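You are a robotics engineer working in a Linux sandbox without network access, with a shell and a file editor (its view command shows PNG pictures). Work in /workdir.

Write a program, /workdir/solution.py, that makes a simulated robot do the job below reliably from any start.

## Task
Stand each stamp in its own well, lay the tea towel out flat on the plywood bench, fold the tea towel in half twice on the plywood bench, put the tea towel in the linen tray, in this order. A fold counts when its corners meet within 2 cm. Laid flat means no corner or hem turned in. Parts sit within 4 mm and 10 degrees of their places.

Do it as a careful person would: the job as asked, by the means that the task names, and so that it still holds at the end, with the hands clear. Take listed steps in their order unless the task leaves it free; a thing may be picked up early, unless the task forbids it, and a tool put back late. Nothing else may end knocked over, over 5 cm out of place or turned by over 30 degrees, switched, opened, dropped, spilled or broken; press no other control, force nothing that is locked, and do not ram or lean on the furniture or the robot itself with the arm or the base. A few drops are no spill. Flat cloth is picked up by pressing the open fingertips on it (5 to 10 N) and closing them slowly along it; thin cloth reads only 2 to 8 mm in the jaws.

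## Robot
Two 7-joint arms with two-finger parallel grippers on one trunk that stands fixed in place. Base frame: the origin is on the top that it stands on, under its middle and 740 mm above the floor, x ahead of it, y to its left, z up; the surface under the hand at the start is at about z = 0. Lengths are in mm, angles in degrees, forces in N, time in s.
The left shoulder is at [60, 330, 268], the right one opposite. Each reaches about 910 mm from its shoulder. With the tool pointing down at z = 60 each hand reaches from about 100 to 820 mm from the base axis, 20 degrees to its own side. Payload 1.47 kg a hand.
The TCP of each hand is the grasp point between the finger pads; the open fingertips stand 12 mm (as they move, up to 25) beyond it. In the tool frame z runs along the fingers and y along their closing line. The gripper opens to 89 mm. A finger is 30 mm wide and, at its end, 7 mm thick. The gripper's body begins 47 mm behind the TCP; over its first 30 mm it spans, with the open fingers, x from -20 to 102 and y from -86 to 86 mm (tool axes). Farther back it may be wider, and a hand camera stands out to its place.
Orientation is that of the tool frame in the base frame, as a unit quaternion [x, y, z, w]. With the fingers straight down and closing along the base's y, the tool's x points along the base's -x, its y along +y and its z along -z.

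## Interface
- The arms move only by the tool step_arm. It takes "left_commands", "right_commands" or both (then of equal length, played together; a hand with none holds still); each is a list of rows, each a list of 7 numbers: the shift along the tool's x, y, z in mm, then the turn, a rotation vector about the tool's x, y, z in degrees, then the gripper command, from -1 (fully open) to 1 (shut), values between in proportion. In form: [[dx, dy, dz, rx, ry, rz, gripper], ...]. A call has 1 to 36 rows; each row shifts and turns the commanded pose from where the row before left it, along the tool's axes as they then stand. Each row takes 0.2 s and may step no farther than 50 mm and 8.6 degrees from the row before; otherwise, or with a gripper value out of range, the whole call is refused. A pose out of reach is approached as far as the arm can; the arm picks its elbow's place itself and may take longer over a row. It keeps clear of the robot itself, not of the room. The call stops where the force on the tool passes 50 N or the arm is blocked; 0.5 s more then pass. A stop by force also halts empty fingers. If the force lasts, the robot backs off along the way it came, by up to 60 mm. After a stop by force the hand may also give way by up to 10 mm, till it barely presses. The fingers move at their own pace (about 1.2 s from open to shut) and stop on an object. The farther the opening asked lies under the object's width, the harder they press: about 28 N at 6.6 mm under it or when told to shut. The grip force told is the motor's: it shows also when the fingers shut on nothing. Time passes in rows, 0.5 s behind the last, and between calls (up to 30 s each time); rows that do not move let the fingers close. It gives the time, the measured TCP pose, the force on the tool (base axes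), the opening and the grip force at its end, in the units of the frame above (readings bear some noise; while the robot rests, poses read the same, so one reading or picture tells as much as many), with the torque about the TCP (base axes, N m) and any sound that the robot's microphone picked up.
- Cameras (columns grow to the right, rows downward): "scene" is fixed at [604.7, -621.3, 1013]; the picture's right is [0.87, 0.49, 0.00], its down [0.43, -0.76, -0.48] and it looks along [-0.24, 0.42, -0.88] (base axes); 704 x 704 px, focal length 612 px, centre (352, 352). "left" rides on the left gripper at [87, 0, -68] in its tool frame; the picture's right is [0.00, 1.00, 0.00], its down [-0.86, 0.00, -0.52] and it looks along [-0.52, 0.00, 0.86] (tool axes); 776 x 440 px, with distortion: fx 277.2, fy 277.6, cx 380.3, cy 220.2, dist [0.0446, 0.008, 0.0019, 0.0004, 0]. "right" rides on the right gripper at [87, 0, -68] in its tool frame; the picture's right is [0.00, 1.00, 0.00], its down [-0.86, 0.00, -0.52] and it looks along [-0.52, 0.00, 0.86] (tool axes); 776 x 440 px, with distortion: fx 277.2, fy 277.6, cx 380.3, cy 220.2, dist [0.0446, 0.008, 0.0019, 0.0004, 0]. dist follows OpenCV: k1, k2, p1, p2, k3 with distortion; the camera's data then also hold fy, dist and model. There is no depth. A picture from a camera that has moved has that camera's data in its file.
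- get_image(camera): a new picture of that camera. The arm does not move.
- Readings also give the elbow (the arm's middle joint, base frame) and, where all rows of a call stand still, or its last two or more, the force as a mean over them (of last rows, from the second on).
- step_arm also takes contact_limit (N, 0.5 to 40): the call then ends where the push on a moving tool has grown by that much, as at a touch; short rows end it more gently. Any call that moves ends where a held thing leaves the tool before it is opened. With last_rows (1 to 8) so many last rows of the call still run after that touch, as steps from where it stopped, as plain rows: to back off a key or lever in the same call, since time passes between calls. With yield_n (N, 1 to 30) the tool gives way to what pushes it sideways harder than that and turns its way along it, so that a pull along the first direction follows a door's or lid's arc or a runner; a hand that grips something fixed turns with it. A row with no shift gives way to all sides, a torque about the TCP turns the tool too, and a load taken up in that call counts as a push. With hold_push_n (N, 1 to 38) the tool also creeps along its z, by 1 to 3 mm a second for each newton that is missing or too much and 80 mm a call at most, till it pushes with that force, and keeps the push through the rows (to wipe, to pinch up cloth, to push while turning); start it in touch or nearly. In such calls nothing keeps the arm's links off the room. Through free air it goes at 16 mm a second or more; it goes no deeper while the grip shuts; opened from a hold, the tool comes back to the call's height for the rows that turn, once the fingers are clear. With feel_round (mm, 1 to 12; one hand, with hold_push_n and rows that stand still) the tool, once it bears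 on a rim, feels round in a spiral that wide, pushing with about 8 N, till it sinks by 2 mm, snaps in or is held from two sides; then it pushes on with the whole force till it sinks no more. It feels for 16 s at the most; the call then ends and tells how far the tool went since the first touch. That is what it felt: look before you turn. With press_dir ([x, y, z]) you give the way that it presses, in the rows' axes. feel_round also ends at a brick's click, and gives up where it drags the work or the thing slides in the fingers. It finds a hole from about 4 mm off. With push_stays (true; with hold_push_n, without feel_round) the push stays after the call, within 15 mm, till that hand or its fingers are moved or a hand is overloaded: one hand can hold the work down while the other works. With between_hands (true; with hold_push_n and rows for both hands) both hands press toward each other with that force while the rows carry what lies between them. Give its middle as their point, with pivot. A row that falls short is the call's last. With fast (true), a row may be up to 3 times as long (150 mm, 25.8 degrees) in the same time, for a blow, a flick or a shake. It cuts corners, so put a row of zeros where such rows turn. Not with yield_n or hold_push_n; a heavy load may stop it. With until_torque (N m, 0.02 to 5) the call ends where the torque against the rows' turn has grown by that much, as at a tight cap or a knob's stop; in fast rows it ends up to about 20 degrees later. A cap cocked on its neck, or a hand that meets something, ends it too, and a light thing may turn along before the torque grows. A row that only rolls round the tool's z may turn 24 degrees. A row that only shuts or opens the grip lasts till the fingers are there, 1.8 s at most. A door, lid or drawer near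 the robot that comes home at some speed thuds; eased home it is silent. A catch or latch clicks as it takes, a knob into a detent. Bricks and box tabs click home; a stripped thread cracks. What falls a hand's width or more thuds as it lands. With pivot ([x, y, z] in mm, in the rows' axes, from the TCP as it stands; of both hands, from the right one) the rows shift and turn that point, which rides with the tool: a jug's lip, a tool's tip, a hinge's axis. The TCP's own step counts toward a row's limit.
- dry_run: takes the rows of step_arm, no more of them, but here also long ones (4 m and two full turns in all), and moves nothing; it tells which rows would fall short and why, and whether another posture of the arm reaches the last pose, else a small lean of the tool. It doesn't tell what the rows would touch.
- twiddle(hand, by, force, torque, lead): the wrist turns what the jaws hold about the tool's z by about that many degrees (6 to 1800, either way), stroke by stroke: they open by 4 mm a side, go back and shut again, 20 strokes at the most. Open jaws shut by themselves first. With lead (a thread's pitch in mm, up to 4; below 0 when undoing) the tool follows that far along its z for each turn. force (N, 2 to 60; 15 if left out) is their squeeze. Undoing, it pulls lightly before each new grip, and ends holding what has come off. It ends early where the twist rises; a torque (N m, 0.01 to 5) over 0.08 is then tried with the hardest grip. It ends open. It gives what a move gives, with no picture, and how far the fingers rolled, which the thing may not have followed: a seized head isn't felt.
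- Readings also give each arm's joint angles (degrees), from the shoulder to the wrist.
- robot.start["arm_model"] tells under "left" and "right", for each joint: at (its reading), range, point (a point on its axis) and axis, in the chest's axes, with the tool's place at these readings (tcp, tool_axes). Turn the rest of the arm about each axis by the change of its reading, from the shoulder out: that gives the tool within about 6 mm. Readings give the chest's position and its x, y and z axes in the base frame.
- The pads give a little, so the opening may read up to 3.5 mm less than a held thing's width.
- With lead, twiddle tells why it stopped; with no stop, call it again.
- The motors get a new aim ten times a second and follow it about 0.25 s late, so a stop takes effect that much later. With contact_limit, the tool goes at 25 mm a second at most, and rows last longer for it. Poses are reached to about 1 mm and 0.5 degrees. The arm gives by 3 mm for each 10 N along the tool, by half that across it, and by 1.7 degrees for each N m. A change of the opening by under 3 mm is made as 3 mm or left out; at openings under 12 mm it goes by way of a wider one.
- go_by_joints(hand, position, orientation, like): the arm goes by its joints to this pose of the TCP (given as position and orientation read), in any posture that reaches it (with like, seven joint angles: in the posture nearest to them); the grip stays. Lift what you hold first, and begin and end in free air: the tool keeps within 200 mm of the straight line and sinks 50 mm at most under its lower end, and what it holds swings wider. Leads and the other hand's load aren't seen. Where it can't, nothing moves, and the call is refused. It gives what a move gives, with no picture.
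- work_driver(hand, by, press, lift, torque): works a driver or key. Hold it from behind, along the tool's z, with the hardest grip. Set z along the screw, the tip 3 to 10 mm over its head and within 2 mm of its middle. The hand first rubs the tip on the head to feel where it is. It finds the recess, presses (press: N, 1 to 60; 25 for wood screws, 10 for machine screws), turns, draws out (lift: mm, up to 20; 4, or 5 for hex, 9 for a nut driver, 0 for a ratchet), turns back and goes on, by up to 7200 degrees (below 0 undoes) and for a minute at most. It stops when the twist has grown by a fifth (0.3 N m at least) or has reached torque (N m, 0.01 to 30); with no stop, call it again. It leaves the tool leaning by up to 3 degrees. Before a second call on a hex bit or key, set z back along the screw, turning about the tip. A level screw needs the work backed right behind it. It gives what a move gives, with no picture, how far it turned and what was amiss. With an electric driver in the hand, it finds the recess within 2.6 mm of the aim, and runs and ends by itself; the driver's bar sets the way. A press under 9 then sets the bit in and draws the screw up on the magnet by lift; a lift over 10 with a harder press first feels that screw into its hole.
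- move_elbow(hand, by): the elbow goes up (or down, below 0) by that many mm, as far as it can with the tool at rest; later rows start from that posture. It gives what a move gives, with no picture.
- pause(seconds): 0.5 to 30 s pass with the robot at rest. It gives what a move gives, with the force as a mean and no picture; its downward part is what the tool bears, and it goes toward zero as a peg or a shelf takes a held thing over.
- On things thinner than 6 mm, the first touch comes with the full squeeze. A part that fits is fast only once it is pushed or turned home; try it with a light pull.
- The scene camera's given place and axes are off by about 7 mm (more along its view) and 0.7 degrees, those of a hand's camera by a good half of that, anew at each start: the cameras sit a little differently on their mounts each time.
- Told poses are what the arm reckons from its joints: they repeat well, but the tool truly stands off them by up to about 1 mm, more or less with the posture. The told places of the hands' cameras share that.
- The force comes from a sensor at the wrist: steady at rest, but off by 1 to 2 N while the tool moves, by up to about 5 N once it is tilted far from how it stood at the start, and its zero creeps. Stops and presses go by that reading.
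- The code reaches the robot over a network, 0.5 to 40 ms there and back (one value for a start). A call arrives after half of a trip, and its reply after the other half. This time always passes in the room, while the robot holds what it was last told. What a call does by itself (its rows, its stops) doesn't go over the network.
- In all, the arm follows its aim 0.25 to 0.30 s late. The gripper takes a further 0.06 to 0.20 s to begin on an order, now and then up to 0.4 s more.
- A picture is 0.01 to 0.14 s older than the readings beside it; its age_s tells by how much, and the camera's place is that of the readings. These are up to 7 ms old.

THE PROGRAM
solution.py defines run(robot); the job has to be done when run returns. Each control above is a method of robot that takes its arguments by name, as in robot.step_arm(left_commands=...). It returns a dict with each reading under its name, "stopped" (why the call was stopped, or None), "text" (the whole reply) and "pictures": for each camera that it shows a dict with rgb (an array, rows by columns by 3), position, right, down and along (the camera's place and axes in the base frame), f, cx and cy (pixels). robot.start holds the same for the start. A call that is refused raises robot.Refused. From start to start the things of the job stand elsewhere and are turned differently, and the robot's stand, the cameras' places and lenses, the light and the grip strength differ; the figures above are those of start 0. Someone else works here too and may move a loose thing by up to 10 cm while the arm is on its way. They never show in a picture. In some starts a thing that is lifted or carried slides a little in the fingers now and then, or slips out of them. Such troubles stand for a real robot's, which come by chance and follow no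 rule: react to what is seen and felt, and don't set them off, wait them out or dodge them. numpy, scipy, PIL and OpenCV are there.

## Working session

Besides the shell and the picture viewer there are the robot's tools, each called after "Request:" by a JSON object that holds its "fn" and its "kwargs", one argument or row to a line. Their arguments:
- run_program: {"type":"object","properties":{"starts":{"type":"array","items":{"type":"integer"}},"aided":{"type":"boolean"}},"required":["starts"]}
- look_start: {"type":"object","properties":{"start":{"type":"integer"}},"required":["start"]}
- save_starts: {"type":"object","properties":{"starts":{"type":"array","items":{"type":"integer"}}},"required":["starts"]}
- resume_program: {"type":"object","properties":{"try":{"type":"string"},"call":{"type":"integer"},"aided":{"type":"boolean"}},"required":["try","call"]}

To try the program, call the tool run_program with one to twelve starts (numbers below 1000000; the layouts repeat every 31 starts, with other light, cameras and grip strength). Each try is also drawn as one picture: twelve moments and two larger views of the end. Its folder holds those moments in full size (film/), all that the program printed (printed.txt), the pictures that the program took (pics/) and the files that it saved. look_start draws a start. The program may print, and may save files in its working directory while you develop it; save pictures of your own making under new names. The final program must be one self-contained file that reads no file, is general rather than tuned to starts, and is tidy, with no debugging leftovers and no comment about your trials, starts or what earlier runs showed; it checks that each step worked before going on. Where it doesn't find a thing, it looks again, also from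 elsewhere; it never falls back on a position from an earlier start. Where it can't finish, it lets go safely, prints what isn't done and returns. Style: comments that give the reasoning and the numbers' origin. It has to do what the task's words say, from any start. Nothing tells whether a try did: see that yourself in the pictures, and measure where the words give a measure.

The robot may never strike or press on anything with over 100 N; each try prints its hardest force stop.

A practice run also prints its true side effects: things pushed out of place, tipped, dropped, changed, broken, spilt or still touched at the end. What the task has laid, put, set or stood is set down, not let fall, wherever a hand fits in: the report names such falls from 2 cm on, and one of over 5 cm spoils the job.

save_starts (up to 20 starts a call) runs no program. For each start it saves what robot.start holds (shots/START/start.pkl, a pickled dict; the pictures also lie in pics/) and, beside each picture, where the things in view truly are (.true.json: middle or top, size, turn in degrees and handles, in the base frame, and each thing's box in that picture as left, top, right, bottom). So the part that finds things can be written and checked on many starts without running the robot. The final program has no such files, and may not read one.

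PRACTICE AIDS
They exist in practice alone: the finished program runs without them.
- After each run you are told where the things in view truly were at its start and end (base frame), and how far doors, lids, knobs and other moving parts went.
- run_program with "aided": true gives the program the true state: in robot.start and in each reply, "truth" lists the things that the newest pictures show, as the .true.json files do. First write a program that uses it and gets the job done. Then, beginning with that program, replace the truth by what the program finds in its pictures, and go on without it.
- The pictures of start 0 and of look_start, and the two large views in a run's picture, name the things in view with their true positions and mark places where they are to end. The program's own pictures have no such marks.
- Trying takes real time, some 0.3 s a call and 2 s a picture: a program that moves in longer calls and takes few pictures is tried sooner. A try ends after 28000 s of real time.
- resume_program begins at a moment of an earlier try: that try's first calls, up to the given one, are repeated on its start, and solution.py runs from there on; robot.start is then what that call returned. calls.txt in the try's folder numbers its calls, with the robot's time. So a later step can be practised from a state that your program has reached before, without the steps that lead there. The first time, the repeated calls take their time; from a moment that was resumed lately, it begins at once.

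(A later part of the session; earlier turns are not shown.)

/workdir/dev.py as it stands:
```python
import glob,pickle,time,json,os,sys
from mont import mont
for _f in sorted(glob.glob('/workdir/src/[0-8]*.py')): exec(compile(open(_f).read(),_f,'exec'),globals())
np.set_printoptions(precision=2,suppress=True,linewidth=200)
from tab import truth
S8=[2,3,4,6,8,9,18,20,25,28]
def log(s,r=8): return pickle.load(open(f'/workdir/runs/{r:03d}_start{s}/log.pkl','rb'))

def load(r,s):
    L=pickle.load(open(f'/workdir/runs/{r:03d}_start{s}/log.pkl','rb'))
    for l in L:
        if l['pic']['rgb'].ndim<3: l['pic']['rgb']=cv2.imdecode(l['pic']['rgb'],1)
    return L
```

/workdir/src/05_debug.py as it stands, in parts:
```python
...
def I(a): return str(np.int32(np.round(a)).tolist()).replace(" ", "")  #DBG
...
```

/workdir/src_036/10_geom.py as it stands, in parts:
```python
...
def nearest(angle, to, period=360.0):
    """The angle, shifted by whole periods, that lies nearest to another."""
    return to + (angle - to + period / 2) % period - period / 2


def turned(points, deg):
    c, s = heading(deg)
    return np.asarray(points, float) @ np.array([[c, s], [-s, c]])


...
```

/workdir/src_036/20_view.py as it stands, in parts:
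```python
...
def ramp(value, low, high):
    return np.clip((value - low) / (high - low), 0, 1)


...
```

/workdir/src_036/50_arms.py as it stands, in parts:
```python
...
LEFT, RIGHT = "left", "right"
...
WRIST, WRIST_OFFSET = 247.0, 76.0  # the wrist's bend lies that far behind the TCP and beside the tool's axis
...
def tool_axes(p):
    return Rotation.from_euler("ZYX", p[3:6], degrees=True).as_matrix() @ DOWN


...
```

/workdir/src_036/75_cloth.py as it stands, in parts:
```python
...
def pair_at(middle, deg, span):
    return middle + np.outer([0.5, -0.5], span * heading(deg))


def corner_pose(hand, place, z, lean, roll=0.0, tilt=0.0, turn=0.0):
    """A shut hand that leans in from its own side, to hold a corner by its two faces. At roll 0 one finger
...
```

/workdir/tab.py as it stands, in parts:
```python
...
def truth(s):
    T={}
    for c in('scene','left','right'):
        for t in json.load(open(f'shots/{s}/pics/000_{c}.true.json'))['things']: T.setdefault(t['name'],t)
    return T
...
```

```bash
cd /workdir && for d in runs/035_start*; do echo "== $d"; grep -E "EXP (lay|F1 |F2 |T |slant|hang)|over|TROUBLE" $d/printed.txt | cut -c1-150; done; diff <(sed -n 1,40p src_035/80_job.py) <(sed -n 1,40p src/80_job.py)
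```

```text
== runs/035_start13
EXP hang slant 22.7  
EXP slant 22.8 true 20.2 [437,443,311,312] [[-3,0],[-4,-1],[-3,1],[0,-1]] 266.8
EXP slant -10.6 true -14.6 [428,419,309,312] [[-3,-1],[-7,-5],[-1,5],[1,0]] 293.3
EXP hang slant 2.8  
EXP lay 11 over -15 [-11,-19] (5, '[-15,7]') 354.3
EXP F1 left [8,-3,0] right [-1,-1,1]
EXP hang slant -5.5 [0,-2,0] [-1,16,6]
EXP lay 14 over -25 [-18,-34] (3, '[-24,-2]') 463.5
EXP F2 D [10,-23,0] A [3,-8,5] B [2,-5,3] MAX 24
EXP T D [-22,-9,9] A [-9,-2,15] B [-11,-5,12] MAX 25
== runs/035_start14
EXP hang slant 31.8  
EXP slant 27.9 true 25.7 [437,436,308,307] [[-7,-4],[-4,-1],[-1,-2],[-3,0]] 232.0
EXP slant 4.0 true -4.6 [429,433,311,312] [[-9,-4],[-2,-5],[0,4],[-4,1]] 260.2
EXP hang slant 10.9  
EXP lay 11 over -2 [21,-23] (5, '[-4,-5]') 319.0
EXP lay -1 over -16 [-5,-26] (5, '[-18,-9]') 326.7
EXP F1 left [5,-7,5] right [-14,-4,1]
EXP hang slant -2.8 [26,-6,-2] [-2,24,1]
EXP lay 20 over -5 [-20,18] (2, '[-5,-3]') 435.9
EXP F2 D [8,-7,1] A [2,-23,6] B [3,0,3] MAX 23
TROUBLE 2 the tea towel doesn't lie folded 454.4
== runs/035_start18
EXP hang slant 25.7  
EXP slant 22.4 true 25.3 [438,431,308,305] [[-4,-3],[-3,-2],[0,-2],[0,1]] 204.6
EXP slant -11.6 true -13.6 [416,426,310,304] [[-2,1],[-6,-2],[-2,-4],[3,-2]] 237.2
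EXP hang slant 8.7  
EXP lay 11 over -15 [-24,-5] (5, '[-17,9]') 294.4
TROUBLE 0 the left arm fell short 301.6
EXP hang slant -27.6  
== runs/035_start19
EXP hang slant 27.4  
EXP slant 28.4 true 23.8 [436,437,309,307] [[-5,-4],[-2,-1],[1,0],[1,1]] 211.4
EXP slant -5.2 true -15.5 [418,432,310,306] [[-7,-4],[0,-4],[3,3],[0,3]] 239.1
EXP hang slant 10.7  
EXP lay 11 over -10 [9,-26] (5, '[-11,-4]') 298.8
EXP F1 left [9,-7,0] right [-4,-4,1]
EXP hang slant -6.9 [33,-22,-2] [1,14,-2]
EXP lay 20 over -20 [-28,-11] (3, '[-17,3]') 405.3
EXP F2 D [8,-17,-2] A [-3,-22,2] B [-7,-12,1] MAX 22
EXP T D [-16,-6,4] A [-15,6,4] B [-9,8,2] MAX 17
== runs/035_start2
EXP hang slant 26.9  
EXP slant 25.7 true 21.6 [436,436,306,304] [[-3,-3],[-1,1],[0,-1],[1,4]] 258.4
EXP slant 1.8 true -6.8 [430,434,307,306] [[-4,-5],[2,-4],[4,3],[0,4]] 284.4
TROUBLE 0 the tea towel didn't slide to the edge 305.3
EXP slant 1.8 true -0.6 [437,436,305,302] [[-1,-1],[-2,1],[2,0],[-1,3]] 346.0
EXP hang slant 5.4  
EXP lay 11 over -11 [-4,-18] (5, '[-13,-6]') 404.6
EXP F1 left [12,-2,-1] right [-2,-6,1]
EXP hang slant -0.7 [10,-17,-1] [0,4,0]
EXP lay 14 over -24 [-32,-16] (3, '[-21,1]') 507.1
EXP F2 D [6,-24,0] A [-10,-11,9] B [-9,-9,7] MAX 24
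EXP T D [-23,-3,13] A [-5,17,18] B [-5,14,18] MAX 27
== runs/035_start20
EXP hang slant 16.6  
EXP slant 17.5 true 14.8 [438,439,309,312] [[0,-1],[0,-1],[2,0],[4,3]] 366.3
EXP slant -2.6 true -8.5 [434,429,310,312] [[1,-1],[-1,-3],[4,4],[6,3]] 391.5
EXP hang slant 2.9  
EXP lay 11 over -21 [-18,-23] (5, '[-22,6]') 455.1
EXP lay 18 over -13 [-11,-15] (5, '[-15,7]') 462.6
TROUBLE 0 stopped in row 2 (left hand): the force on the tool passed its limit at 57 N (the readings are from after the stop); the 469.7
EXP hang slant -12.0  
== runs/035_start21
EXP hang slant 14.4  
EXP slant 21.8 true 21.3 [436,435,306,304] [[0,-1],[0,-2],[0,-3],[1,1]] 239.8
EXP slant -12.0 true -19.0 [415,430,308,305] [[-2,-1],[2,-5],[2,3],[-1,3]] 266.5
EXP hang slant 7.5  
EXP lay 11 over -14 [-7,-21] (5, '[-15,-10]') 327.1
EXP F1 left [12,-6,4] right [-3,-6,0]
EXP hang slant -4.0 [20,-15,-4] [1,5,0]
EXP lay 20 over 0 [-10,10] (3, '[3,2]') 439.7
EXP F2 D [6,-19,-4] A [7,-24,-2] B [6,-21,-2] MAX 25
TROUBLE 2 the tea towel doesn't lie folded 458.2
== runs/035_start24
TROUBLE 0 the tea towel didn't slide to the edge 192.3
TROUBLE 0 the tea towel didn't slide to the edge 294.1
TROUBLE 0 the tea towel didn't slide to the edge 355.4
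TROUBLE 0 the tea towel didn't slide to the edge 415.3
TROUBLE 0 the tea towel didn't slide to the edge 475.5
TROUBLE 0 the tea towel didn't slide to the edge 536.2
TROUBLE 0 the tea towel didn't slide to the edge 599.0
== runs/035_start27
TROUBLE 0 the fingers didn't get hold of the tea towel 101.6
TROUBLE 0 the fingers didn't get hold of the tea towel 147.6
EXP hang slant 16.5  
EXP slant 21.2 true 17.3 [441,436,306,307] [[-2,0],[1,0],[2,1],[1,4]] 326.3
EXP slant -12.5 true -19.6 [420,429,308,303] [[-4,-1],[1,-5],[5,3],[-1,6]] 352.9
EXP hang slant 8.6  
EXP lay 11 over -14 [-3,-24] (5, '[-16,-9]') 414.9
EXP F1 left [7,-6,1] right [-7,-7,0]
EXP hang slant -1.4 [9,-13,-1] [0,12,0]
EXP lay 8 over -21 [-31,-12] (3, '[-18,1]') 527.1
EXP F2 D [6,-15,-3] A [5,-33,0] B [2,-21,-1] MAX 33
TROUBLE 2 the tea towel doesn't lie folded 546.9
== runs/035_start4
EXP hang slant 16.5  
EXP slant 21.4 true 21.3 [438,435,310,302] [[-1,2],[-1,1],[0,-1],[0,3]] 241.5
EXP slant 0.0 true -4.5 [429,433,314,305] [[-1,6],[-4,0],[-2,-1],[1,-1]] 266.8
EXP hang slant 2.5  
EXP lay 11 over -11 [-18,-3] (5, '[-13,7]') 324.9
EXP F1 left [0,5,2] right [11,2,2]
EXP hang slant -3.3 [2,-18,1] [46,6,6]
EXP lay 8 over -3 [5,-11] (3, '[-4,-11]') 432.0
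EXP F2 D [-2,17,4] A [4,8,5] B [13,-5,3] MAX 26
EXP T D [14,2,5] A [2,0,8] B [-5,-12,4] MAX 23
== runs/035_start6
EXP hang slant 32.6  
EXP slant 18.6 true 22.1 [435,434,301,312] [[0,2],[1,1],[9,-2],[4,2]] 274.5
EXP slant -6.0 true -6.0 [432,420,302,312] [[0,1],[0,-2],[9,3],[4,2]] 302.1
EXP hang slant 7.8  
EXP lay 11 over -15 [-11,-19] (5, '[-15,7]') 359.4
EXP F1 left [15,-2,-7] right [-1,-5,1]
EXP hang slant -7.8 [-2,-5,2] [-2,30,6]
EXP lay 8 over -12 False (0, 0) 468.0
EXP F2 D [11,-30,-3] A [15,-22,6] B [8,-20,4] MAX 31
EXP T D [-36,-19,-2] A [-24,-18,3] B [-30,-17,-2] MAX 40
== runs/035_start7
TROUBLE 0 the fingers didn't get hold of the tea towel 96.6
EXP hang slant 17.7  
EXP slant 24.4 true 22.0 [436,437,310,301] [[-4,-2],[-2,0],[1,-1],[0,1]] 275.1
EXP slant -6.2 true -14.0 [420,433,312,306] [[-7,-2],[1,-4],[2,4],[-2,1]] 301.3
EXP hang slant 8.8  
EXP lay 11 over -13 [-3,-21] (5, '[-14,-9]') 359.4
EXP F1 left [14,-8,3] right [-5,-7,0]
EXP hang slant -4.8 [9,-11,-4] [1,9,-1]
EXP lay 8 over -28 [-32,-24] (3, '[-28,5]') 471.0
EXP F2 D [8,-17,2] A [3,-30,4] B [-3,-23,4] MAX 30
EXP T D [-16,-8,2] A [-25,-2,5] B [-22,-2,4] MAX 25
13,16c13,17
< # The hands' height, lean and roll on the way down in a fold: at the top, ..., for the check, ..., at the end.
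< # They roll with the cloth, from hanging to lying.
< FOLD_WAYS = {1: [(204, 55, 80), (165, 55, 80), (105, 52, 88), (60, 45, 35), (24, 45, 8), (15, 45, 0)],
<              2: [(140, 55, 80), (112, 55, 80), (72, 52, 80), (45, 45, 35), (26, 45, 8), (17, 45, 0)]}
---
> # The hands' way down in a fold: how far short of the lying corners, then height, lean and roll. They roll with
> # the cloth. In the first fold that ends lying; in the second the wrists end their travel with it upright.
> FOLD_WAYS = {1: [(226, 204, 55, 80), (159, 165, 55, 80), (99, 105, 52, 88)],
>              2: [(165, 145, 55, 90), (102, 110, 52, 96), (52, 60, 47, 102), (28, 32, 45, 104)]}
> LAST_OF_FOLD = [(54, 60, 45, 35), (18, 24, 45, 8), (10, 15, 45, 0)]  # the lifted hem springs on by 10 mm as it lies down
27,40c28,40
< class TowelJob:
<     """Both hands spread the towel, fold it twice and lay it in the tray. Each step takes the end that faces
<     the bench's front edge, in a lane between the stamp board and the tray."""
< 
<     def __init__(self, cloth, boxes):
<         self.arms, self.cloth, self.boxes = cloth.arms, cloth, boxes
<         corners = np.vstack([middle + turned(rectangle(*size), yaw) for middle, yaw, size in boxes])
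<         self.board_side, self.board_end = corners[:, 1].min(), corners[:, 0].max()
<         self.tray, self.tray_shift, self.front, self.lane = None, np.zeros(2), None, -50.0
<         self.pattern, self.tugs, self.squared = None, 0, False
< 
<     def at(self, back, span):
<         """Two places astride the lane, that far back from the front edge."""
<         return pair_at([(self.front or self.board_end) - back, self.lane], 90, span)
---
> def first_miss(view, guess, lying, held, onward):
>     """By how much the hands are too far on and too far left in the first fold, as seen half-way down."""
>     shapes = whole_shapes(view, 2)
>     fit = Fit(guess, lying[1][lying[1][:, 0] < -2.5 * PITCH], shapes)  # the lying part may have swung round
>     over = overshoot(held, fit.points(lying[0]) if fit.count > 2 else guess.point(lying[0]), shapes)
>     if over is None:
>         return np.zeros(2)
>     left, right = over @ onward
>     say("   over", I([left, right]), fit.count)  #DBG
>     # The loop still holds 18 mm. A fold that runs askew swings the hem to one side: cloth that is
>     # too long on the left asks for hands further left.
>     return np.array([(left + right) / 2 + 19, (right - left + 6) / 3])
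> 
```

```bash
cd /workdir && for s in 151 136 127 145 137 147 131; do echo "== $s"; awk '/EXP F2seen/{f=1} f' runs/036_start$s/notes.txt | grep -E "EXP tray|EXP overtray|TROUBLE" | cut -c1-170 | head -4;  awk '/EXP F2seen/{f=1} f&&/EXP jaws r/{g=1} g' runs/036_start$s/notes.txt | grep -E "^     (t|elbow)" | head -7 | cut -c1-260; done; cat f5.py
```

```text
== 151
EXP tray (array([ 455., -327.]), -25) 0.92 [10.  2.]
TROUBLE 2 stopped in row 3 (right hand): the arm was blocked (forearm on something outside); the commanded pose is now the measure 877.5
TROUBLE 2 the tea towel wasn't found 916.6
EXP tray (array([ 457., -328.]), -25) 0.89 [12.  1.]
     elbow left 46 [331.8, 365.1, 383.0] [331.9, 344.0, 389.0] [ 0.  -2.2  2.2 -0.  -0.1  0.3  0. ] 868.7
     t 876.5 #439 l[397.2, -176.6, 267.9, -249.8, 41.9, 31.4] w3.9 F[-2.3, -4.4, 1.0] E[183, 281, 535] r[348.9, -295.5, 267.8, -154.5, 42.0, -31.3] w5.3 F[2.3, 3.6, -0.9] E[-113, -330, 510] 
     t 877.5 #440 l[387.1, -192.9, 265.9, -250.9, 41.6, 31.8] w3.9 F[-1.3, -0.8, 0.4] E[190, 275, 530] r[338.9, -308.2, 264.8, -155.3, 41.4, -31.4] w5.3 F[1.2, -0.2, -1.1] E[-120, -322, 505] stopped in row 3 (right hand): the arm was blocked (forearm on someth
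     t 881.2 #442 l[376.0, -191.3, 365.9, -269.5, 50.8, -7.6] w3.9 F[-1.7, -1.6, 0.7] E[73, 290, 563] r[342.8, -309.6, 366.0, -90.5, 50.7, 7.6] w5.3 F[1.8, 1.0, -1.2] E[-102, -380, 512] 
     t 886.0 #443 l[507.3, 91.4, 366.1, -269.5, 50.8, -7.6] w3.9 F[-1.8, -1.9, 0.7] E[54, 318, 565] r[473.7, -26.8, 365.8, -90.5, 50.7, 7.6] w5.3 F[1.8, 1.2, -0.7] E[42, -343, 564] 
     t 888.8 #444 l[440.8, 91.5, 191.2, -254.7, 49.0, 11.7] w3.9 F[-1.6, -1.6, 0.7] E[84, 318, 564] r[407.4, -27.0, 190.9, -105.2, 49.0, -11.5] w5.3 F[1.9, 1.3, -0.9] E[74, -325, 565] 
     t 891.2 #445 l[381.0, 91.6, 51.0, -254.7, 49.1, 11.7] w3.9 F[-1.3, -2.3, 1.4] E[156, 311, 549] r[347.3, -27.0, 50.6, -105.2, 49.0, -11.5] w5.3 F[1.9, 1.8, 0.3] E[142, -277, 550] 
== 136
EXP tray (array([ 295., -430.]), 27) 0.92 [-4.  2.]
EXP tray (array([ 348., -413.]), 27) 0.9 [-6.  3.]
EXP overtray [-46. -31.] 0.46
EXP tray (array([ 349., -412.]), 27) 0.91 [-5.  4.]
     elbow left 56 [310.0, 329.0, 430.1] [306.1, 315.9, 434.9] [ 0.2 -2.2  2.3 -0.1  0.   0.4  0. ] 820.8
     t 828.6 #413 l[294.1, -266.0, 267.7, -202.0, 33.6, 43.6] w4.0 F[3.1, -10.0, 0.2] E[140, 246, 541] r[332.7, -386.3, 267.6, -122.0, 33.6, -43.7] w4.0 F[-3.5, 10.8, 0.3] E[92, -354, 563] 
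     t 832.1 #414 l[216.2, -399.8, 267.7, -191.7, 27.7, 46.9] w4.0 F[6.2, -14.3, 0.3] E[75, 142, 499] r[272.5, -513.6, 267.9, -114.4, 27.6, -47.1] w4.0 F[-7.1, 14.7, -0.2] E[61, -465, 533] 
     elbow right -97 [61.0, -465.3, 533.9] [92.1, -425.1, 547.9] [-2.   2.9 -0.1 -0.9  0.4 -0.8  0. ] 834.0
     t 840.0 #417 l[390.8, -313.4, 51.0, -153.1, 0.0, 40.1] w4.4 F[4.3, -9.1, 0.4] E[150, 95, 427] r[445.8, -422.5, 50.6, -152.9, -0.0, -40.2] w4.4 F[-5.5, 9.1, 0.4] E[178, -496, 485] 
     elbow right -94 [178.2, -496.1, 485.1] [206.0, -443.0, 500.9] [-1.2  1.3 -0.7  0.3 -0.1 -0.5  0. ] 841.2
     t 843.1 #419 l[401.8, -309.6, 37.0, -153.3, 0.3, 40.6] w4.4 F[0.7, -2.2, 0.2] E[166, 95, 416] r[454.0, -416.7, 35.8, -152.4, -0.4, -41.0] w4.4 F[-1.3, 2.2, 4.0] E[206, -468, 486] stopped in row 5 (right hand): the force on the tool changed by as much as w
== 127
EXP tray (array([ 368., -462.]), -10) 0.93 [-2.  0.]
EXP tray (array([ 370., -448.]), -10) 0.94 [-2. -1.]
EXP overtray [-46.  11.] 0.54
     t 818.7 #410 l[289.7, -329.9, 265.7, -229.0, 32.8, 43.8] w4.0 F[-1.3, -20.1, -0.4] E[177, 203, 510] r[276.9, -441.3, 264.9, -148.6, 32.8, -44.2] w4.0 F[2.0, 19.3, -0.3] E[40, -330, 565] 
     t 819.6 #411 l[294.6, -324.5, 268.4, -229.6, 32.5, 43.0] w4.0 F[-3.3, -31.1, -1.3] E[176, 203, 512] r[276.3, -447.7, 267.9, -148.2, 32.5, -43.1] w4.0 F[3.8, 30.2, 0.1] E[40, -330, 565] 
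     t 820.8 #412 l[269.3, -358.8, 268.5, -230.3, 30.9, 43.9] w4.0 F[-3.9, -31.3, -0.8] E[179, 181, 497] r[248.4, -481.7, 268.4, -149.8, 30.8, -44.0] w4.0 F[4.9, 30.4, -0.4] E[48, -342, 564] 
     t 827.7 #414 l[457.0, -393.6, 50.2, -190.3, 20.0, 40.0] w4.8 F[-2.9, -23.1, 0.0] E[203, 78, 338] r[437.0, -513.0, 50.1, -189.7, 20.0, -40.0] w5.2 F[3.2, 22.6, -0.1] E[178, -419, 527] 
     t 829.6 #415 l[467.0, -397.1, 39.5, -190.9, 20.0, 40.8] w4.4 F[-0.3, -4.1, 1.4] E[208, 76, 315] r[450.6, -513.8, 37.7, -188.7, 19.9, -40.9] w4.4 F[0.4, 3.3, 2.9] E[190, -430, 517] stopped in row 5 (right hand): the force on the tool changed by as much as 
     t 831.1 #417 l[463.2, -405.0, 45.5, -191.0, 19.9, 40.7] w26.4 F[0.5, -0.6, 0.2] E[204, 74, 310] r[449.3, -505.0, 44.0, -188.8, 20.0, -40.8] w26.4 F[0.2, -0.6, -0.3] E[182, -423, 523] 
     t 833.5 #418 l[457.6, -374.2, 76.4, -191.0, 19.9, 40.6] w26.4 F[0.4, 0.1, -0.1] E[206, 91, 372] r[433.6, -532.1, 75.2, -188.8, 20.0, -40.7] w26.4 F[0.0, -0.4, -0.4] E[165, -420, 531] 
== 145
EXP tray (array([ 422., -411.]), -12) 0.86 [ 6. -3.]
EXP overtray [-10.   2.] 0.61
     t 854.6 #418 l[362.1, -257.8, 266.7, -234.1, 40.2, 36.0] w4.1 F[-1.7, -15.4, 0.0] E[196, 258, 521] r[345.2, -372.4, 265.1, -145.0, 39.9, -36.3] w4.4 F[2.0, 15.8, -0.9] E[2, -327, 560] 
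     t 855.5 #419 l[367.1, -252.5, 268.5, -234.6, 39.6, 35.7] w4.1 F[-3.2, -24.0, -0.1] E[197, 259, 522] r[346.6, -377.9, 268.2, -144.7, 39.6, -35.7] w4.4 F[3.0, 24.2, -0.9] E[4, -328, 560] 
     t 857.1 #420 l[322.2, -316.6, 268.9, -237.0, 38.2, 35.7] w4.1 F[-3.9, -24.3, 0.4] E[206, 221, 504] r[296.4, -441.0, 268.8, -146.9, 38.2, -35.7] w4.4 F[4.2, 24.8, -1.3] E[3, -330, 560] 
     elbow left 59 [206.3, 221.1, 504.0] [189.0, 212.1, 508.9] [-2.5 -1.8  0.3  0.1  0.2  0.6  0. ] 858.7
     t 864.9 #423 l[511.0, -358.4, 49.5, -192.2, 20.0, 40.0] w4.4 F[-2.5, -18.3, 0.8] E[238, 101, 335] r[486.5, -478.9, 50.1, -191.7, 20.0, -40.1] w5.1 F[1.9, 18.6, -1.3] E[203, -390, 520] 
     elbow right 50 [203.9, -390.0, 520.9] [203.9, -390.0, 520.9] [ 2.2  0.6  1.8  0.7 -0.1 -0.3  0. ] 865.8
     t 867.8 #425 l[523.4, -360.8, 36.6, -192.6, 19.9, 40.5] w4.1 F[-0.9, -3.3, 1.2] E[242, 98, 309] r[500.4, -479.4, 37.2, -191.2, 20.1, -41.0] w4.8 F[0.1, 3.4, 1.3] E[222, -393, 510] stopped in row 5 (right hand): the force on the tool changed by as much as 
== 137
EXP tray (array([ 430., -415.]), 14) 0.96 [ 2. -3.]
EXP tray (array([ 432., -398.]), 14) 0.96 [ 3. -3.]
EXP overtray [-1.  2.] 0.66
     t 887.4 #431 l[349.6, -281.2, 268.4, -214.6, 40.8, 34.3] w3.2 F[2.5, -13.1, 2.2] E[151, 227, 532] r[376.2, -413.5, 267.9, -123.1, 40.7, -34.4] w2.4 F[-2.7, 13.2, 0.3] E[101, -362, 560] 
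     t 889.0 #432 l[299.8, -352.6, 268.8, -212.0, 39.5, 34.0] w3.2 F[3.2, -14.6, 2.2] E[128, 176, 514] r[332.7, -483.6, 268.5, -119.9, 39.6, -34.0] w2.4 F[-3.7, 14.5, 0.1] E[113, -378, 556] 
     t 896.3 #434 l[491.5, -307.4, 50.5, -166.1, 9.6, 40.1] w3.6 F[2.2, -9.5, 1.8] E[206, 104, 394] r[523.3, -433.9, 50.2, -165.9, 9.5, -40.1] w2.4 F[-2.8, 9.3, 0.2] E[250, -401, 486] 
     t 897.9 #435 l[503.3, -304.7, 34.2, -166.1, 9.6, 40.2] w4.0 F[1.5, -8.6, 4.6] E[216, 104, 381] r[534.9, -431.4, 33.5, -165.9, 9.5, -40.1] w2.8 F[-3.2, 8.6, 2.6] E[260, -404, 474] 
     t 899.5 #437 l[504.2, -312.5, 40.1, -166.1, 9.5, 39.9] w25.6 F[-0.5, 0.1, 2.7] E[210, 98, 380] r[531.9, -424.6, 40.7, -165.9, 9.5, -39.9] w25.6 F[-0.2, -0.4, 0.2] E[255, -399, 482] 
     t 901.9 #438 l[491.9, -285.5, 72.6, -166.2, 9.5, 39.8] w26.0 F[-0.7, 0.1, 1.8] E[202, 120, 422] r[533.5, -454.4, 74.3, -165.9, 9.5, -39.7] w25.6 F[0.0, -0.4, 0.1] E[246, -405, 487] 
     t 903.5 #439 l[491.9, -284.9, 142.0, -166.2, 9.5, 39.7] w26.0 F[-0.3, 0.2, 1.9] E[179, 132, 455] r[533.6, -455.3, 144.5, -166.0, 9.5, -39.6] w25.6 F[0.0, -0.4, 0.1] E[220, -398, 510] 
== 147
EXP tray (array([ 359., -468.]), 1) 0.95 [ 1. -3.]
EXP overtray [-34.   2.] 0.51
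     t 874.4 #426 l[295.0, -325.9, 267.9, -219.4, 32.5, 43.7] w4.4 F[1.4, -16.2, -1.4] E[171, 209, 516] r[296.8, -457.5, 267.4, -139.1, 32.5, -43.8] w4.4 F[0.2, 15.4, 0.9] E[76, -355, 563] 
     t 876.0 #427 l[244.3, -395.9, 267.9, -218.5, 29.2, 45.5] w4.4 F[1.1, -18.4, -1.0] E[166, 161, 488] r[246.4, -527.3, 267.6, -139.5, 29.3, -45.5] w4.0 F[0.4, 17.7, 0.6] E[94, -381, 559] 
     t 883.2 #429 l[434.2, -395.3, 49.9, -179.1, 18.8, 40.1] w4.4 F[0.7, -12.1, -0.9] E[170, 64, 347] r[436.9, -521.8, 49.4, -178.7, 18.7, -40.1] w4.8 F[-0.2, 11.4, 1.1] E[195, -431, 512] 
     t 885.1 #430 l[444.8, -397.6, 37.3, -179.5, 19.1, 40.8] w4.4 F[1.1, -2.9, -0.4] E[179, 64, 329] r[448.5, -519.8, 35.7, -178.7, 18.6, -41.1] w4.8 F[-0.2, 2.5, 4.2] E[206, -437, 503] stopped in row 5 (right hand): the force on the tool changed by as much as
     t 886.6 #432 l[442.6, -406.4, 43.4, -179.5, 19.0, 40.7] w26.4 F[0.6, -0.2, -0.3] E[174, 60, 325] r[446.0, -511.2, 42.2, -178.6, 18.5, -40.9] w26.0 F[0.3, -1.0, 0.6] E[201, -430, 509] 
     t 889.0 #433 l[431.5, -377.5, 74.8, -179.5, 19.0, 40.6] w26.4 F[0.8, -0.1, -0.3] E[170, 78, 382] r[436.2, -540.5, 73.4, -178.6, 18.5, -40.8] w26.0 F[0.2, -1.1, 0.6] E[188, -432, 517] 
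     t 890.5 #434 l[431.6, -377.4, 144.7, -179.6, 19.0, 40.6] w26.4 F[0.9, 0.0, -0.2] E[156, 91, 416] r[436.0, -540.6, 143.3, -178.6, 18.5, -40.7] w26.0 F[0.4, -0.9, 0.6] E[156, -411, 538] 
== 131
EXP tray (array([ 485., -492.]), 4) 0.87 [ 2. -1.]
EXP tray (array([ 490., -403.]), 3) 0.84 [ 4. -2.]
EXP overtray [-7. -1.] 0.66
EXP tray (array([ 488., -402.]), 3) 0.84 [ 2. -1.]
     t 881.3 #440 l[367.8, -338.5, 268.2, -224.9, 41.7, 31.0] w3.7 F[1.5, -14.2, 0.4] E[169, 181, 501] r[374.8, -463.4, 267.9, -129.0, 41.6, -31.0] w4.1 F[-2.0, 13.0, -0.7] E[101, -370, 560] 
     t 888.1 #442 l[562.6, -330.3, 49.5, -177.1, 20.0, 40.0] w4.1 F[0.9, -7.7, 1.1] E[226, 91, 327] r[569.2, -451.1, 49.0, -176.9, 20.0, -40.0] w3.3 F[-2.2, 6.8, -0.3] E[255, -398, 482] 
     t 889.8 #443 l[571.8, -332.1, 40.5, -177.3, 20.1, 40.8] w4.1 F[0.6, -3.9, 2.0] E[232, 90, 311] r[578.7, -448.3, 37.1, -176.4, 19.9, -40.5] w3.3 F[-0.8, 2.0, 2.1] E[264, -402, 472] stopped in row 5 (right hand): the force on the tool changed by as much as 
     t 891.3 #445 l[569.7, -340.8, 46.6, -177.3, 20.1, 40.6] w25.9 F[0.0, -0.7, 0.1] E[230, 88, 306] r[575.7, -439.7, 43.6, -176.3, 19.8, -40.4] w26.3 F[-0.6, -0.7, -0.1] E[258, -397, 479] 
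     t 893.7 #446 l[556.8, -312.5, 77.5, -177.3, 20.0, 40.5] w25.9 F[-0.1, -0.8, 0.1] E[224, 103, 368] r[566.1, -469.1, 75.1, -176.2, 19.8, -40.3] w26.3 F[-0.7, -0.4, -0.2] E[245, -403, 488] 
     t 895.2 #447 l[556.9, -312.1, 147.1, -177.3, 20.0, 40.4] w25.9 F[-0.4, -0.7, -0.2] E[209, 112, 403] r[565.9, -469.2, 145.2, -176.2, 19.8, -40.2] w26.3 F[-0.5, -0.4, -0.2] E[215, -394, 514] 
     t 897.2 #448 l[556.5, -317.6, 215.4, -173.3, 17.1, 26.2] w25.9 F[0.1, -0.8, 0.4] E[205, 94, 377] 
from fake import *
import traceback
V='-p' in sys.argv
G['say']=G['note']=(print if V else lambda *a:None)
W={};X['order']=[0,1,2,3];G['first_miss']=(lambda f:lambda *a:f(*a)*0.2)(first_miss)
def shapes_of(sheet,marks): return np.column_stack([sheet.point(marks[:,:2]),marks[:,2],np.ones(len(marks))*1.1])
class Seen:
    def __init__(s):
        s.shapes=W['shapes'].copy();s.places=s.shapes[:,:2];s.known=np.ones(len(s.places),bool);s.shares=s.shapes[:,3];c=W['out'];s.overhangs=c[:,0].max()>W['F']-8
        m,_,y=cv2.minAreaRect(np.float32(c));y=nearest(y,0,90);s.box=np.array(m),y,np.ptp(turned(c,-y),axis=0)
    def box_end(s,a): c=W['out'];c=c[np.argsort(-a*c[:,0])[:2]];return c[np.argsort(-c[:,1])]
    def hem(s,col): return s.box_end(1 if s.places[5*col,0]>s.places[17,0] else -1)
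    def flatness(s): W['n']+=1;return 99 if W['n']<3 else 3
def put(sheet,marks,low,high): W['shapes']=shapes_of(sheet,marks);W['out']=sheet.point(np.array([low,[low[0],high[1]],high,[high[0],low[1]]],float))
sl=Cloth.slide
def slide(s,points,yaw,opening,layers,legs,marks,force=5):
    X['name']='slide%d'%layers;sl(s,points,yaw,opening,layers,legs,marks,force);m=np.mean(list(points.values()),0);d=np.sum(legs,0)
    W['shapes'][:,:2]=m+d[:2]+turned(W['shapes'][:,:2]-m,d[2]);W['out']=m+d[:2]+turned(W['out']-m,d[2])
Cloth.slide=slide
TowelJob.look=lambda s,ahead=390.,layers=1:(s.look_down(LEFT,np.array([ahead,s.lane]),-270,480 if layers==1 else 430),Seen())[1]
def ft(s): s.look_down(RIGHT,W['tray'][0],-90);s.tray=(W['tray'][0]+s.tray_shift,*W['tray'][1:])
TowelJob.find_tray=ft
A.look=lambda s,h:None;A.force=lambda s,h:np.zeros(3)
G['whole_shapes']=lambda v,l:W['shapes'];G['snap']=lambda a,tag,c:tw_(tag);G['picture']=G['jaws']=G['order']=G['report']=lambda *a:None
Pattern.measure_fold=lambda s,a,b:None;G['pair_error']=lambda p:[0]
lo=TowelJob.form_fold
Seen.corner=lambda s,g,u,v:g
G['hem_slide']=lambda *a:0.0
def lay(s,layers,guess,lying,held):
    X['name']='lay%d'%layers;P=s.pattern;g=Sheet(guess.middle+[5,12],guess.yaw+2,guess.face);top=sheet_through(held[0],g.point(lying[0]),1)
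    W['shapes']=np.vstack([shapes_of(g,lying[1]),shapes_of(top,held[1])]);r=lo(s,layers,guess,lying,held)
    if layers==1: put(top,P.part((1,3),(-2,2)),[0,-154],[219,154])
    else: put(top,P.part((-3,-1),(-2,-1)),[-219,-154],[0,0])
    X['name']='after%d'%layers
    return r
TowelJob.form_fold=lay
def tw_(tag,**k):
    if tag=='low': X['name']='low';put(Sheet([W['F']+15-219,W['T'].lane],2,-1),PRINT,-TOWEL/2,TOWEL/2)
    if tag=='held': X['name']='held'
    if tag=='overtray': X['name']='tray'
G['tw']=tw_
TowelJob.check_tray=lambda s:s.look_down(RIGHT,s.tray[0],-90,400);G['spot_tray']=lambda v,a,b:((a,0,TRAY_SIZE),.6)
sq=TowelJob.square_up
def squ(s,seen,far,near):
    X['name']='square';d=np.array([0,25]);r=sq(s,seen,far+d/2,near-d/2);X['name']='aftersq';return r
TowelJob.square_up=squ
st=A.step
def step(s,paths,**o):
    st(s,paths,**o)
    for h in paths: E.append(s.k[h].elbow*[1,SIDE[h],1])
A.step=step
for s in (range(31) if sys.argv[1]=='all' else map(int,sys.argv[1].split(','))):
    E=[];t=truth(s);b=np.array(t['stamp board']['centre'][:2]);a=A();tr=t['linen tray'];X['name']='start'
    T=TowelJob(Cloth(a),[(b,0.0,BOARD_SIZE),(b-[70,0],0.0,HOLDER_SIZE)]);W.update(T=T,n=0,F=b[0]+199,tray=(np.array((tr.get('top') or tr['centre'])[:2]),nearest(tr['yaw']+90,0,180),TRAY_SIZE));T.front=W['F']
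    put(Sheet([W['F']-25-219,-70],6,1),PRINT,-TOWEL/2,TOWEL/2);X['rounds']=1
    print('start',s);r=T.run();T.cloth.park(SIDE);print('   ',r,'lane',int(T.lane),'shift',I(T.tray_shift),'rows',a.rowsn,'elbow x min',int(np.min(E,0)[0]),'y max',int(np.max(E,0)[1]),'wall',b[1]+355)
```

```bash
cd /workdir && python3 f5.py 27 | tail -5; python3 - <<'E'
from fake import *
for s in range(31):
    t=truth(s);tr=t['linen tray'];m=np.array((tr.get('top') or tr['centre'])[:2]);yaw=nearest(tr['yaw']+90,0,180)
    near=m+turned([-118,56],yaw);m=m+[max(222-near[0],0),0]
    out=[]
    for tilt in (25*ramp(m[0]-118,330,200),25*ramp(m[0]-118+5*min(yaw,0),330,200)):
        p=corner_pose(RIGHT,pair_at(m+turned([-118,8],yaw),yaw+90,90)[1],253,50,60,tilt,yaw)
        w=p[:3]-WRIST*tool_axes(p)[:,2]-[60,-330,268];out+=[int(tilt),int(np.hypot(*w[:2])),I(w)]
    print(s,I(m),int(yaw),out)
E
```

```text
start 27
    None lane 32 shift [0,0] rows 1905.5 elbow x min -96 y max 431 wall 710.0
0 [386,-426] 21 [11, 489, '[337,-354,156]', 11, 489, '[337,-354,156]']
1 [459,-359] 25 [0, 497, '[396,-301,160]', 0, 497, '[396,-301,160]']
2 [420,-326] -9 [5, 313, '[221,-222,159]', 14, 334, '[247,-226,154]']
3 [370,-462] -9 [15, 413, '[200,-363,154]', 23, 429, '[224,-366,145]']
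4 [439,-366] -4 [1, 369, '[249,-273,159]', 5, 378, '[261,-273,159]']
5 [386,-414] -12 [11, 363, '[195,-307,156]', 23, 387, '[228,-314,145]']
6 [335,-369] -6 [21, 339, '[196,-277,147]', 25, 345, '[205,-278,143]']
7 [483,-491] 5 [0, 528, '[327,-415,160]', 0, 528, '[327,-415,160]']
8 [418,-377] -23 [5, 288, '[170,-233,159]', 25, 337, '[222,-255,143]']
9 [469,-347] 8 [0, 427, '[326,-276,160]', 0, 427, '[326,-276,160]']
10 [375,-453] 23 [14, 509, '[341,-378,154]', 14, 509, '[341,-378,154]']
11 [411,-422] 12 [7, 467, '[308,-352,158]', 7, 467, '[308,-352,158]']
12 [353,-426] 27 [18, 488, '[348,-343,151]', 18, 488, '[348,-343,151]']
13 [428,-390] 14 [3, 457, '[324,-323,159]', 3, 457, '[324,-323,159]']
14 [456,-316] 4 [0, 379, '[295,-239,160]', 0, 379, '[295,-239,160]']
15 [441,-463] 16 [1, 524, '[339,-400,159]', 1, 524, '[339,-400,159]']
16 [458,-445] 14 [0, 512, '[343,-381,160]', 0, 512, '[343,-381,160]']
17 [437,-484] -1 [2, 475, '[261,-397,159]', 3, 476, '[264,-397,159]']
18 [349,-377] 11 [19, 406, '[276,-299,150]', 19, 406, '[276,-299,150]']
19 [395,-401] 22 [10, 478, '[346,-331,157]', 10, 478, '[346,-331,157]']
20 [418,-323] -15 [5, 283, '[198,-204,159]', 20, 321, '[239,-215,149]']
21 [416,-408] -12 [6, 362, '[208,-297,159]', 17, 388, '[242,-304,151]']
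22 [410,-373] -10 [7, 342, '[213,-268,158]', 16, 364, '[241,-273,152]']
23 [358,-465] 2 [17, 451, '[241,-382,152]', 17, 451, '[241,-382,152]']
24 [419,-474] 31 [5, 568, '[399,-406,159]', 5, 568, '[399,-406,159]']
25 [397,-365] -9 [9, 337, '[211,-263,157]', 18, 356, '[237,-267,151]']
26 [357,-434] 7 [17, 441, '[262,-355,151]', 17, 441, '[262,-355,151]']
27 [445,-329] -24 [0, 250, '[179,-176,160]', 23, 315, '[242,-203,145]']
28 [372,-340] 25 [14, 436, '[348,-263,154]', 14, 436, '[348,-263,154]']
29 [408,-337] 23 [7, 446, '[357,-269,158]', 7, 446, '[357,-269,158]']
30 [447,-416] 11 [0, 472, '[318,-349,160]', 0, 472, '[318,-349,160]']
```

```bash
cd /workdir && python3 - <<'E'
from r3 import *
for s in (145,151,137,127):
    L=load(36,s);tags=[l.get('tag') for l in L];f=tags.index('folded');f2=tags.index('folded',f+1)
    print(s,L[f]['truth']['tea towel']);print(L[f2]['truth']['tea towel'])
E
cat s3.py; python3 s3.py 36 F2 0 145 124 136 127 131 125 151 128 126 145 137 147
```

```text
145 {'name': 'tea towel', 'centre': [536.0, -85.0, 2.0], 'corners': [[654.0, -227.0, 1.0], [626.0, 87.0, 3.0], [413.0, 57.0, 4.0], [446.0, -259.0, 11.0]], 'top_z': 18.0, 'own_corners': [[626.0, 87.0, 3.0], [628.0, 79.0, 1.0], [654.0, -227.0, 1.0], [653.0, -221.0, 3.0]], 'lies_open': 0.51}
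{'name': 'tea towel', 'centre': [432.0, -34.0, 5.0], 'corners': [[527.0, -130.0, 5.0], [492.0, 87.0, 16.0], [342.0, 58.0, 2.0], [365.0, -155.0, 4.0]], 'top_z': 21.0, 'own_corners': [[342.0, 58.0, 2.0], [351.0, 58.0, 1.0], [341.0, 52.0, 7.0], [343.0, 54.0, 5.0]], 'lies_open': 0.26}
151 {'name': 'tea towel', 'centre': [531.0, 13.0, 2.0], 'corners': [[643.0, -134.0, 1.0], [629.0, 179.0, 9.0], [415.0, 160.0, 13.0], [435.0, -157.0, 14.0]], 'top_z': 20.0, 'own_corners': [[629.0, 179.0, 9.0], [628.0, 172.0, 1.0], [643.0, -134.0, 1.0], [645.0, -127.0, 2.0]], 'lies_open': 0.51}
{'name': 'tea towel', 'centre': [432.0, 69.0, 4.0], 'corners': [[541.0, -5.0, 1.0], [464.0, 199.0, 16.0], [321.0, 144.0, 7.0], [398.0, -67.0, 15.0]], 'top_z': 22.0, 'own_corners': [[321.0, 144.0, 7.0], [331.0, 145.0, 1.0], [326.0, 129.0, 6.0], [325.0, 133.0, 5.0]], 'lies_open': 0.26}
137 {'name': 'tea towel', 'centre': [535.0, -71.0, 2.0], 'corners': [[646.0, -226.0, 1.0], [638.0, 85.0, 2.0], [427.0, 91.0, 16.0], [429.0, -226.0, 5.0]], 'top_z': 19.0, 'own_corners': [[646.0, -226.0, 1.0], [643.0, -224.0, 3.0], [638.0, 85.0, 2.0], [635.0, 85.0, 1.0]], 'lies_open': 0.5}
{'name': 'tea towel', 'centre': [448.0, -70.0, 5.0], 'corners': [[531.0, 35.0, 1.0], [381.0, 41.0, 5.0], [364.0, -178.0, 15.0], [518.0, -183.0, 12.0]], 'top_z': 32.0, 'own_corners': [[386.0, 42.0, 14.0], [381.0, 41.0, 5.0], [378.0, 36.0, 3.0], [380.0, 33.0, 1.0]], 'lies_open': 0.26}
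127 {'name': 'tea towel', 'centre': [480.0, -119.0, 2.0], 'corners': [[592.0, 30.0, 1.0], [382.0, 52.0, 13.0], [363.0, -266.0, 7.0], [578.0, -285.0, 2.0]], 'top_z': 18.0, 'own_corners': [[578.0, -285.0, 2.0], [578.0, -277.0, 1.0], [592.0, 30.0, 1.0], [591.0, 25.0, 3.0]], 'lies_open': 0.51}
{'name': 'tea towel', 'centre': [392.0, -138.0, 5.0], 'corners': [[492.0, -45.0, 4.0], [334.0, -15.0, 6.0], [285.0, -227.0, 6.0], [445.0, -258.0, 23.0]], 'top_z': 24.0, 'own_corners': [[334.0, -15.0, 6.0], [350.0, -21.0, 9.0], [341.0, -18.0, 1.0], [348.0, -20.0, 3.0]], 'lies_open': 0.27}
from r3 import *
ims=[];r=int(sys.argv[1]);tag=sys.argv[2];k=int(sys.argv[3]);H=int(sys.argv[4])
for s in map(int,sys.argv[5:]):
    L=load(r,s);l=[l for l in L if l.get('tag')==tag]
    if not l: continue
    l=l[k];t=l['truth']['tea towel'];m=np.array(t['centre'][:2]);G=Grid(m-H,m+H,2*H/470)
    v=V_(l);im=G.draw(v,v.rgb,5.);g=im.mean(-1,keepdims=True);im=np.clip(im+2.0*(im-cv2.GaussianBlur(im,(0,0),6))-25,0,255);im=np.ascontiguousarray(np.uint8(im)[::-1,::-1,::-1])
    def P(c): p=(np.array(c[:2])-G.low)/G.step;return int(im.shape[1]-1-p[1]),int(im.shape[0]-1-p[0])
    for i,c in enumerate(t['own_corners']): cv2.circle(im,P(c),2,(0,0,255),-1)
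    cv2.line(im,(10,460),(10+int(20/G.step),460),(255,0,0),3);cv2.putText(im,'%s/%s'%(r,s),(3,14),0,.5,(255,0,0));ims.append(im)
mont(ims,4,'v/a.jpg')
```

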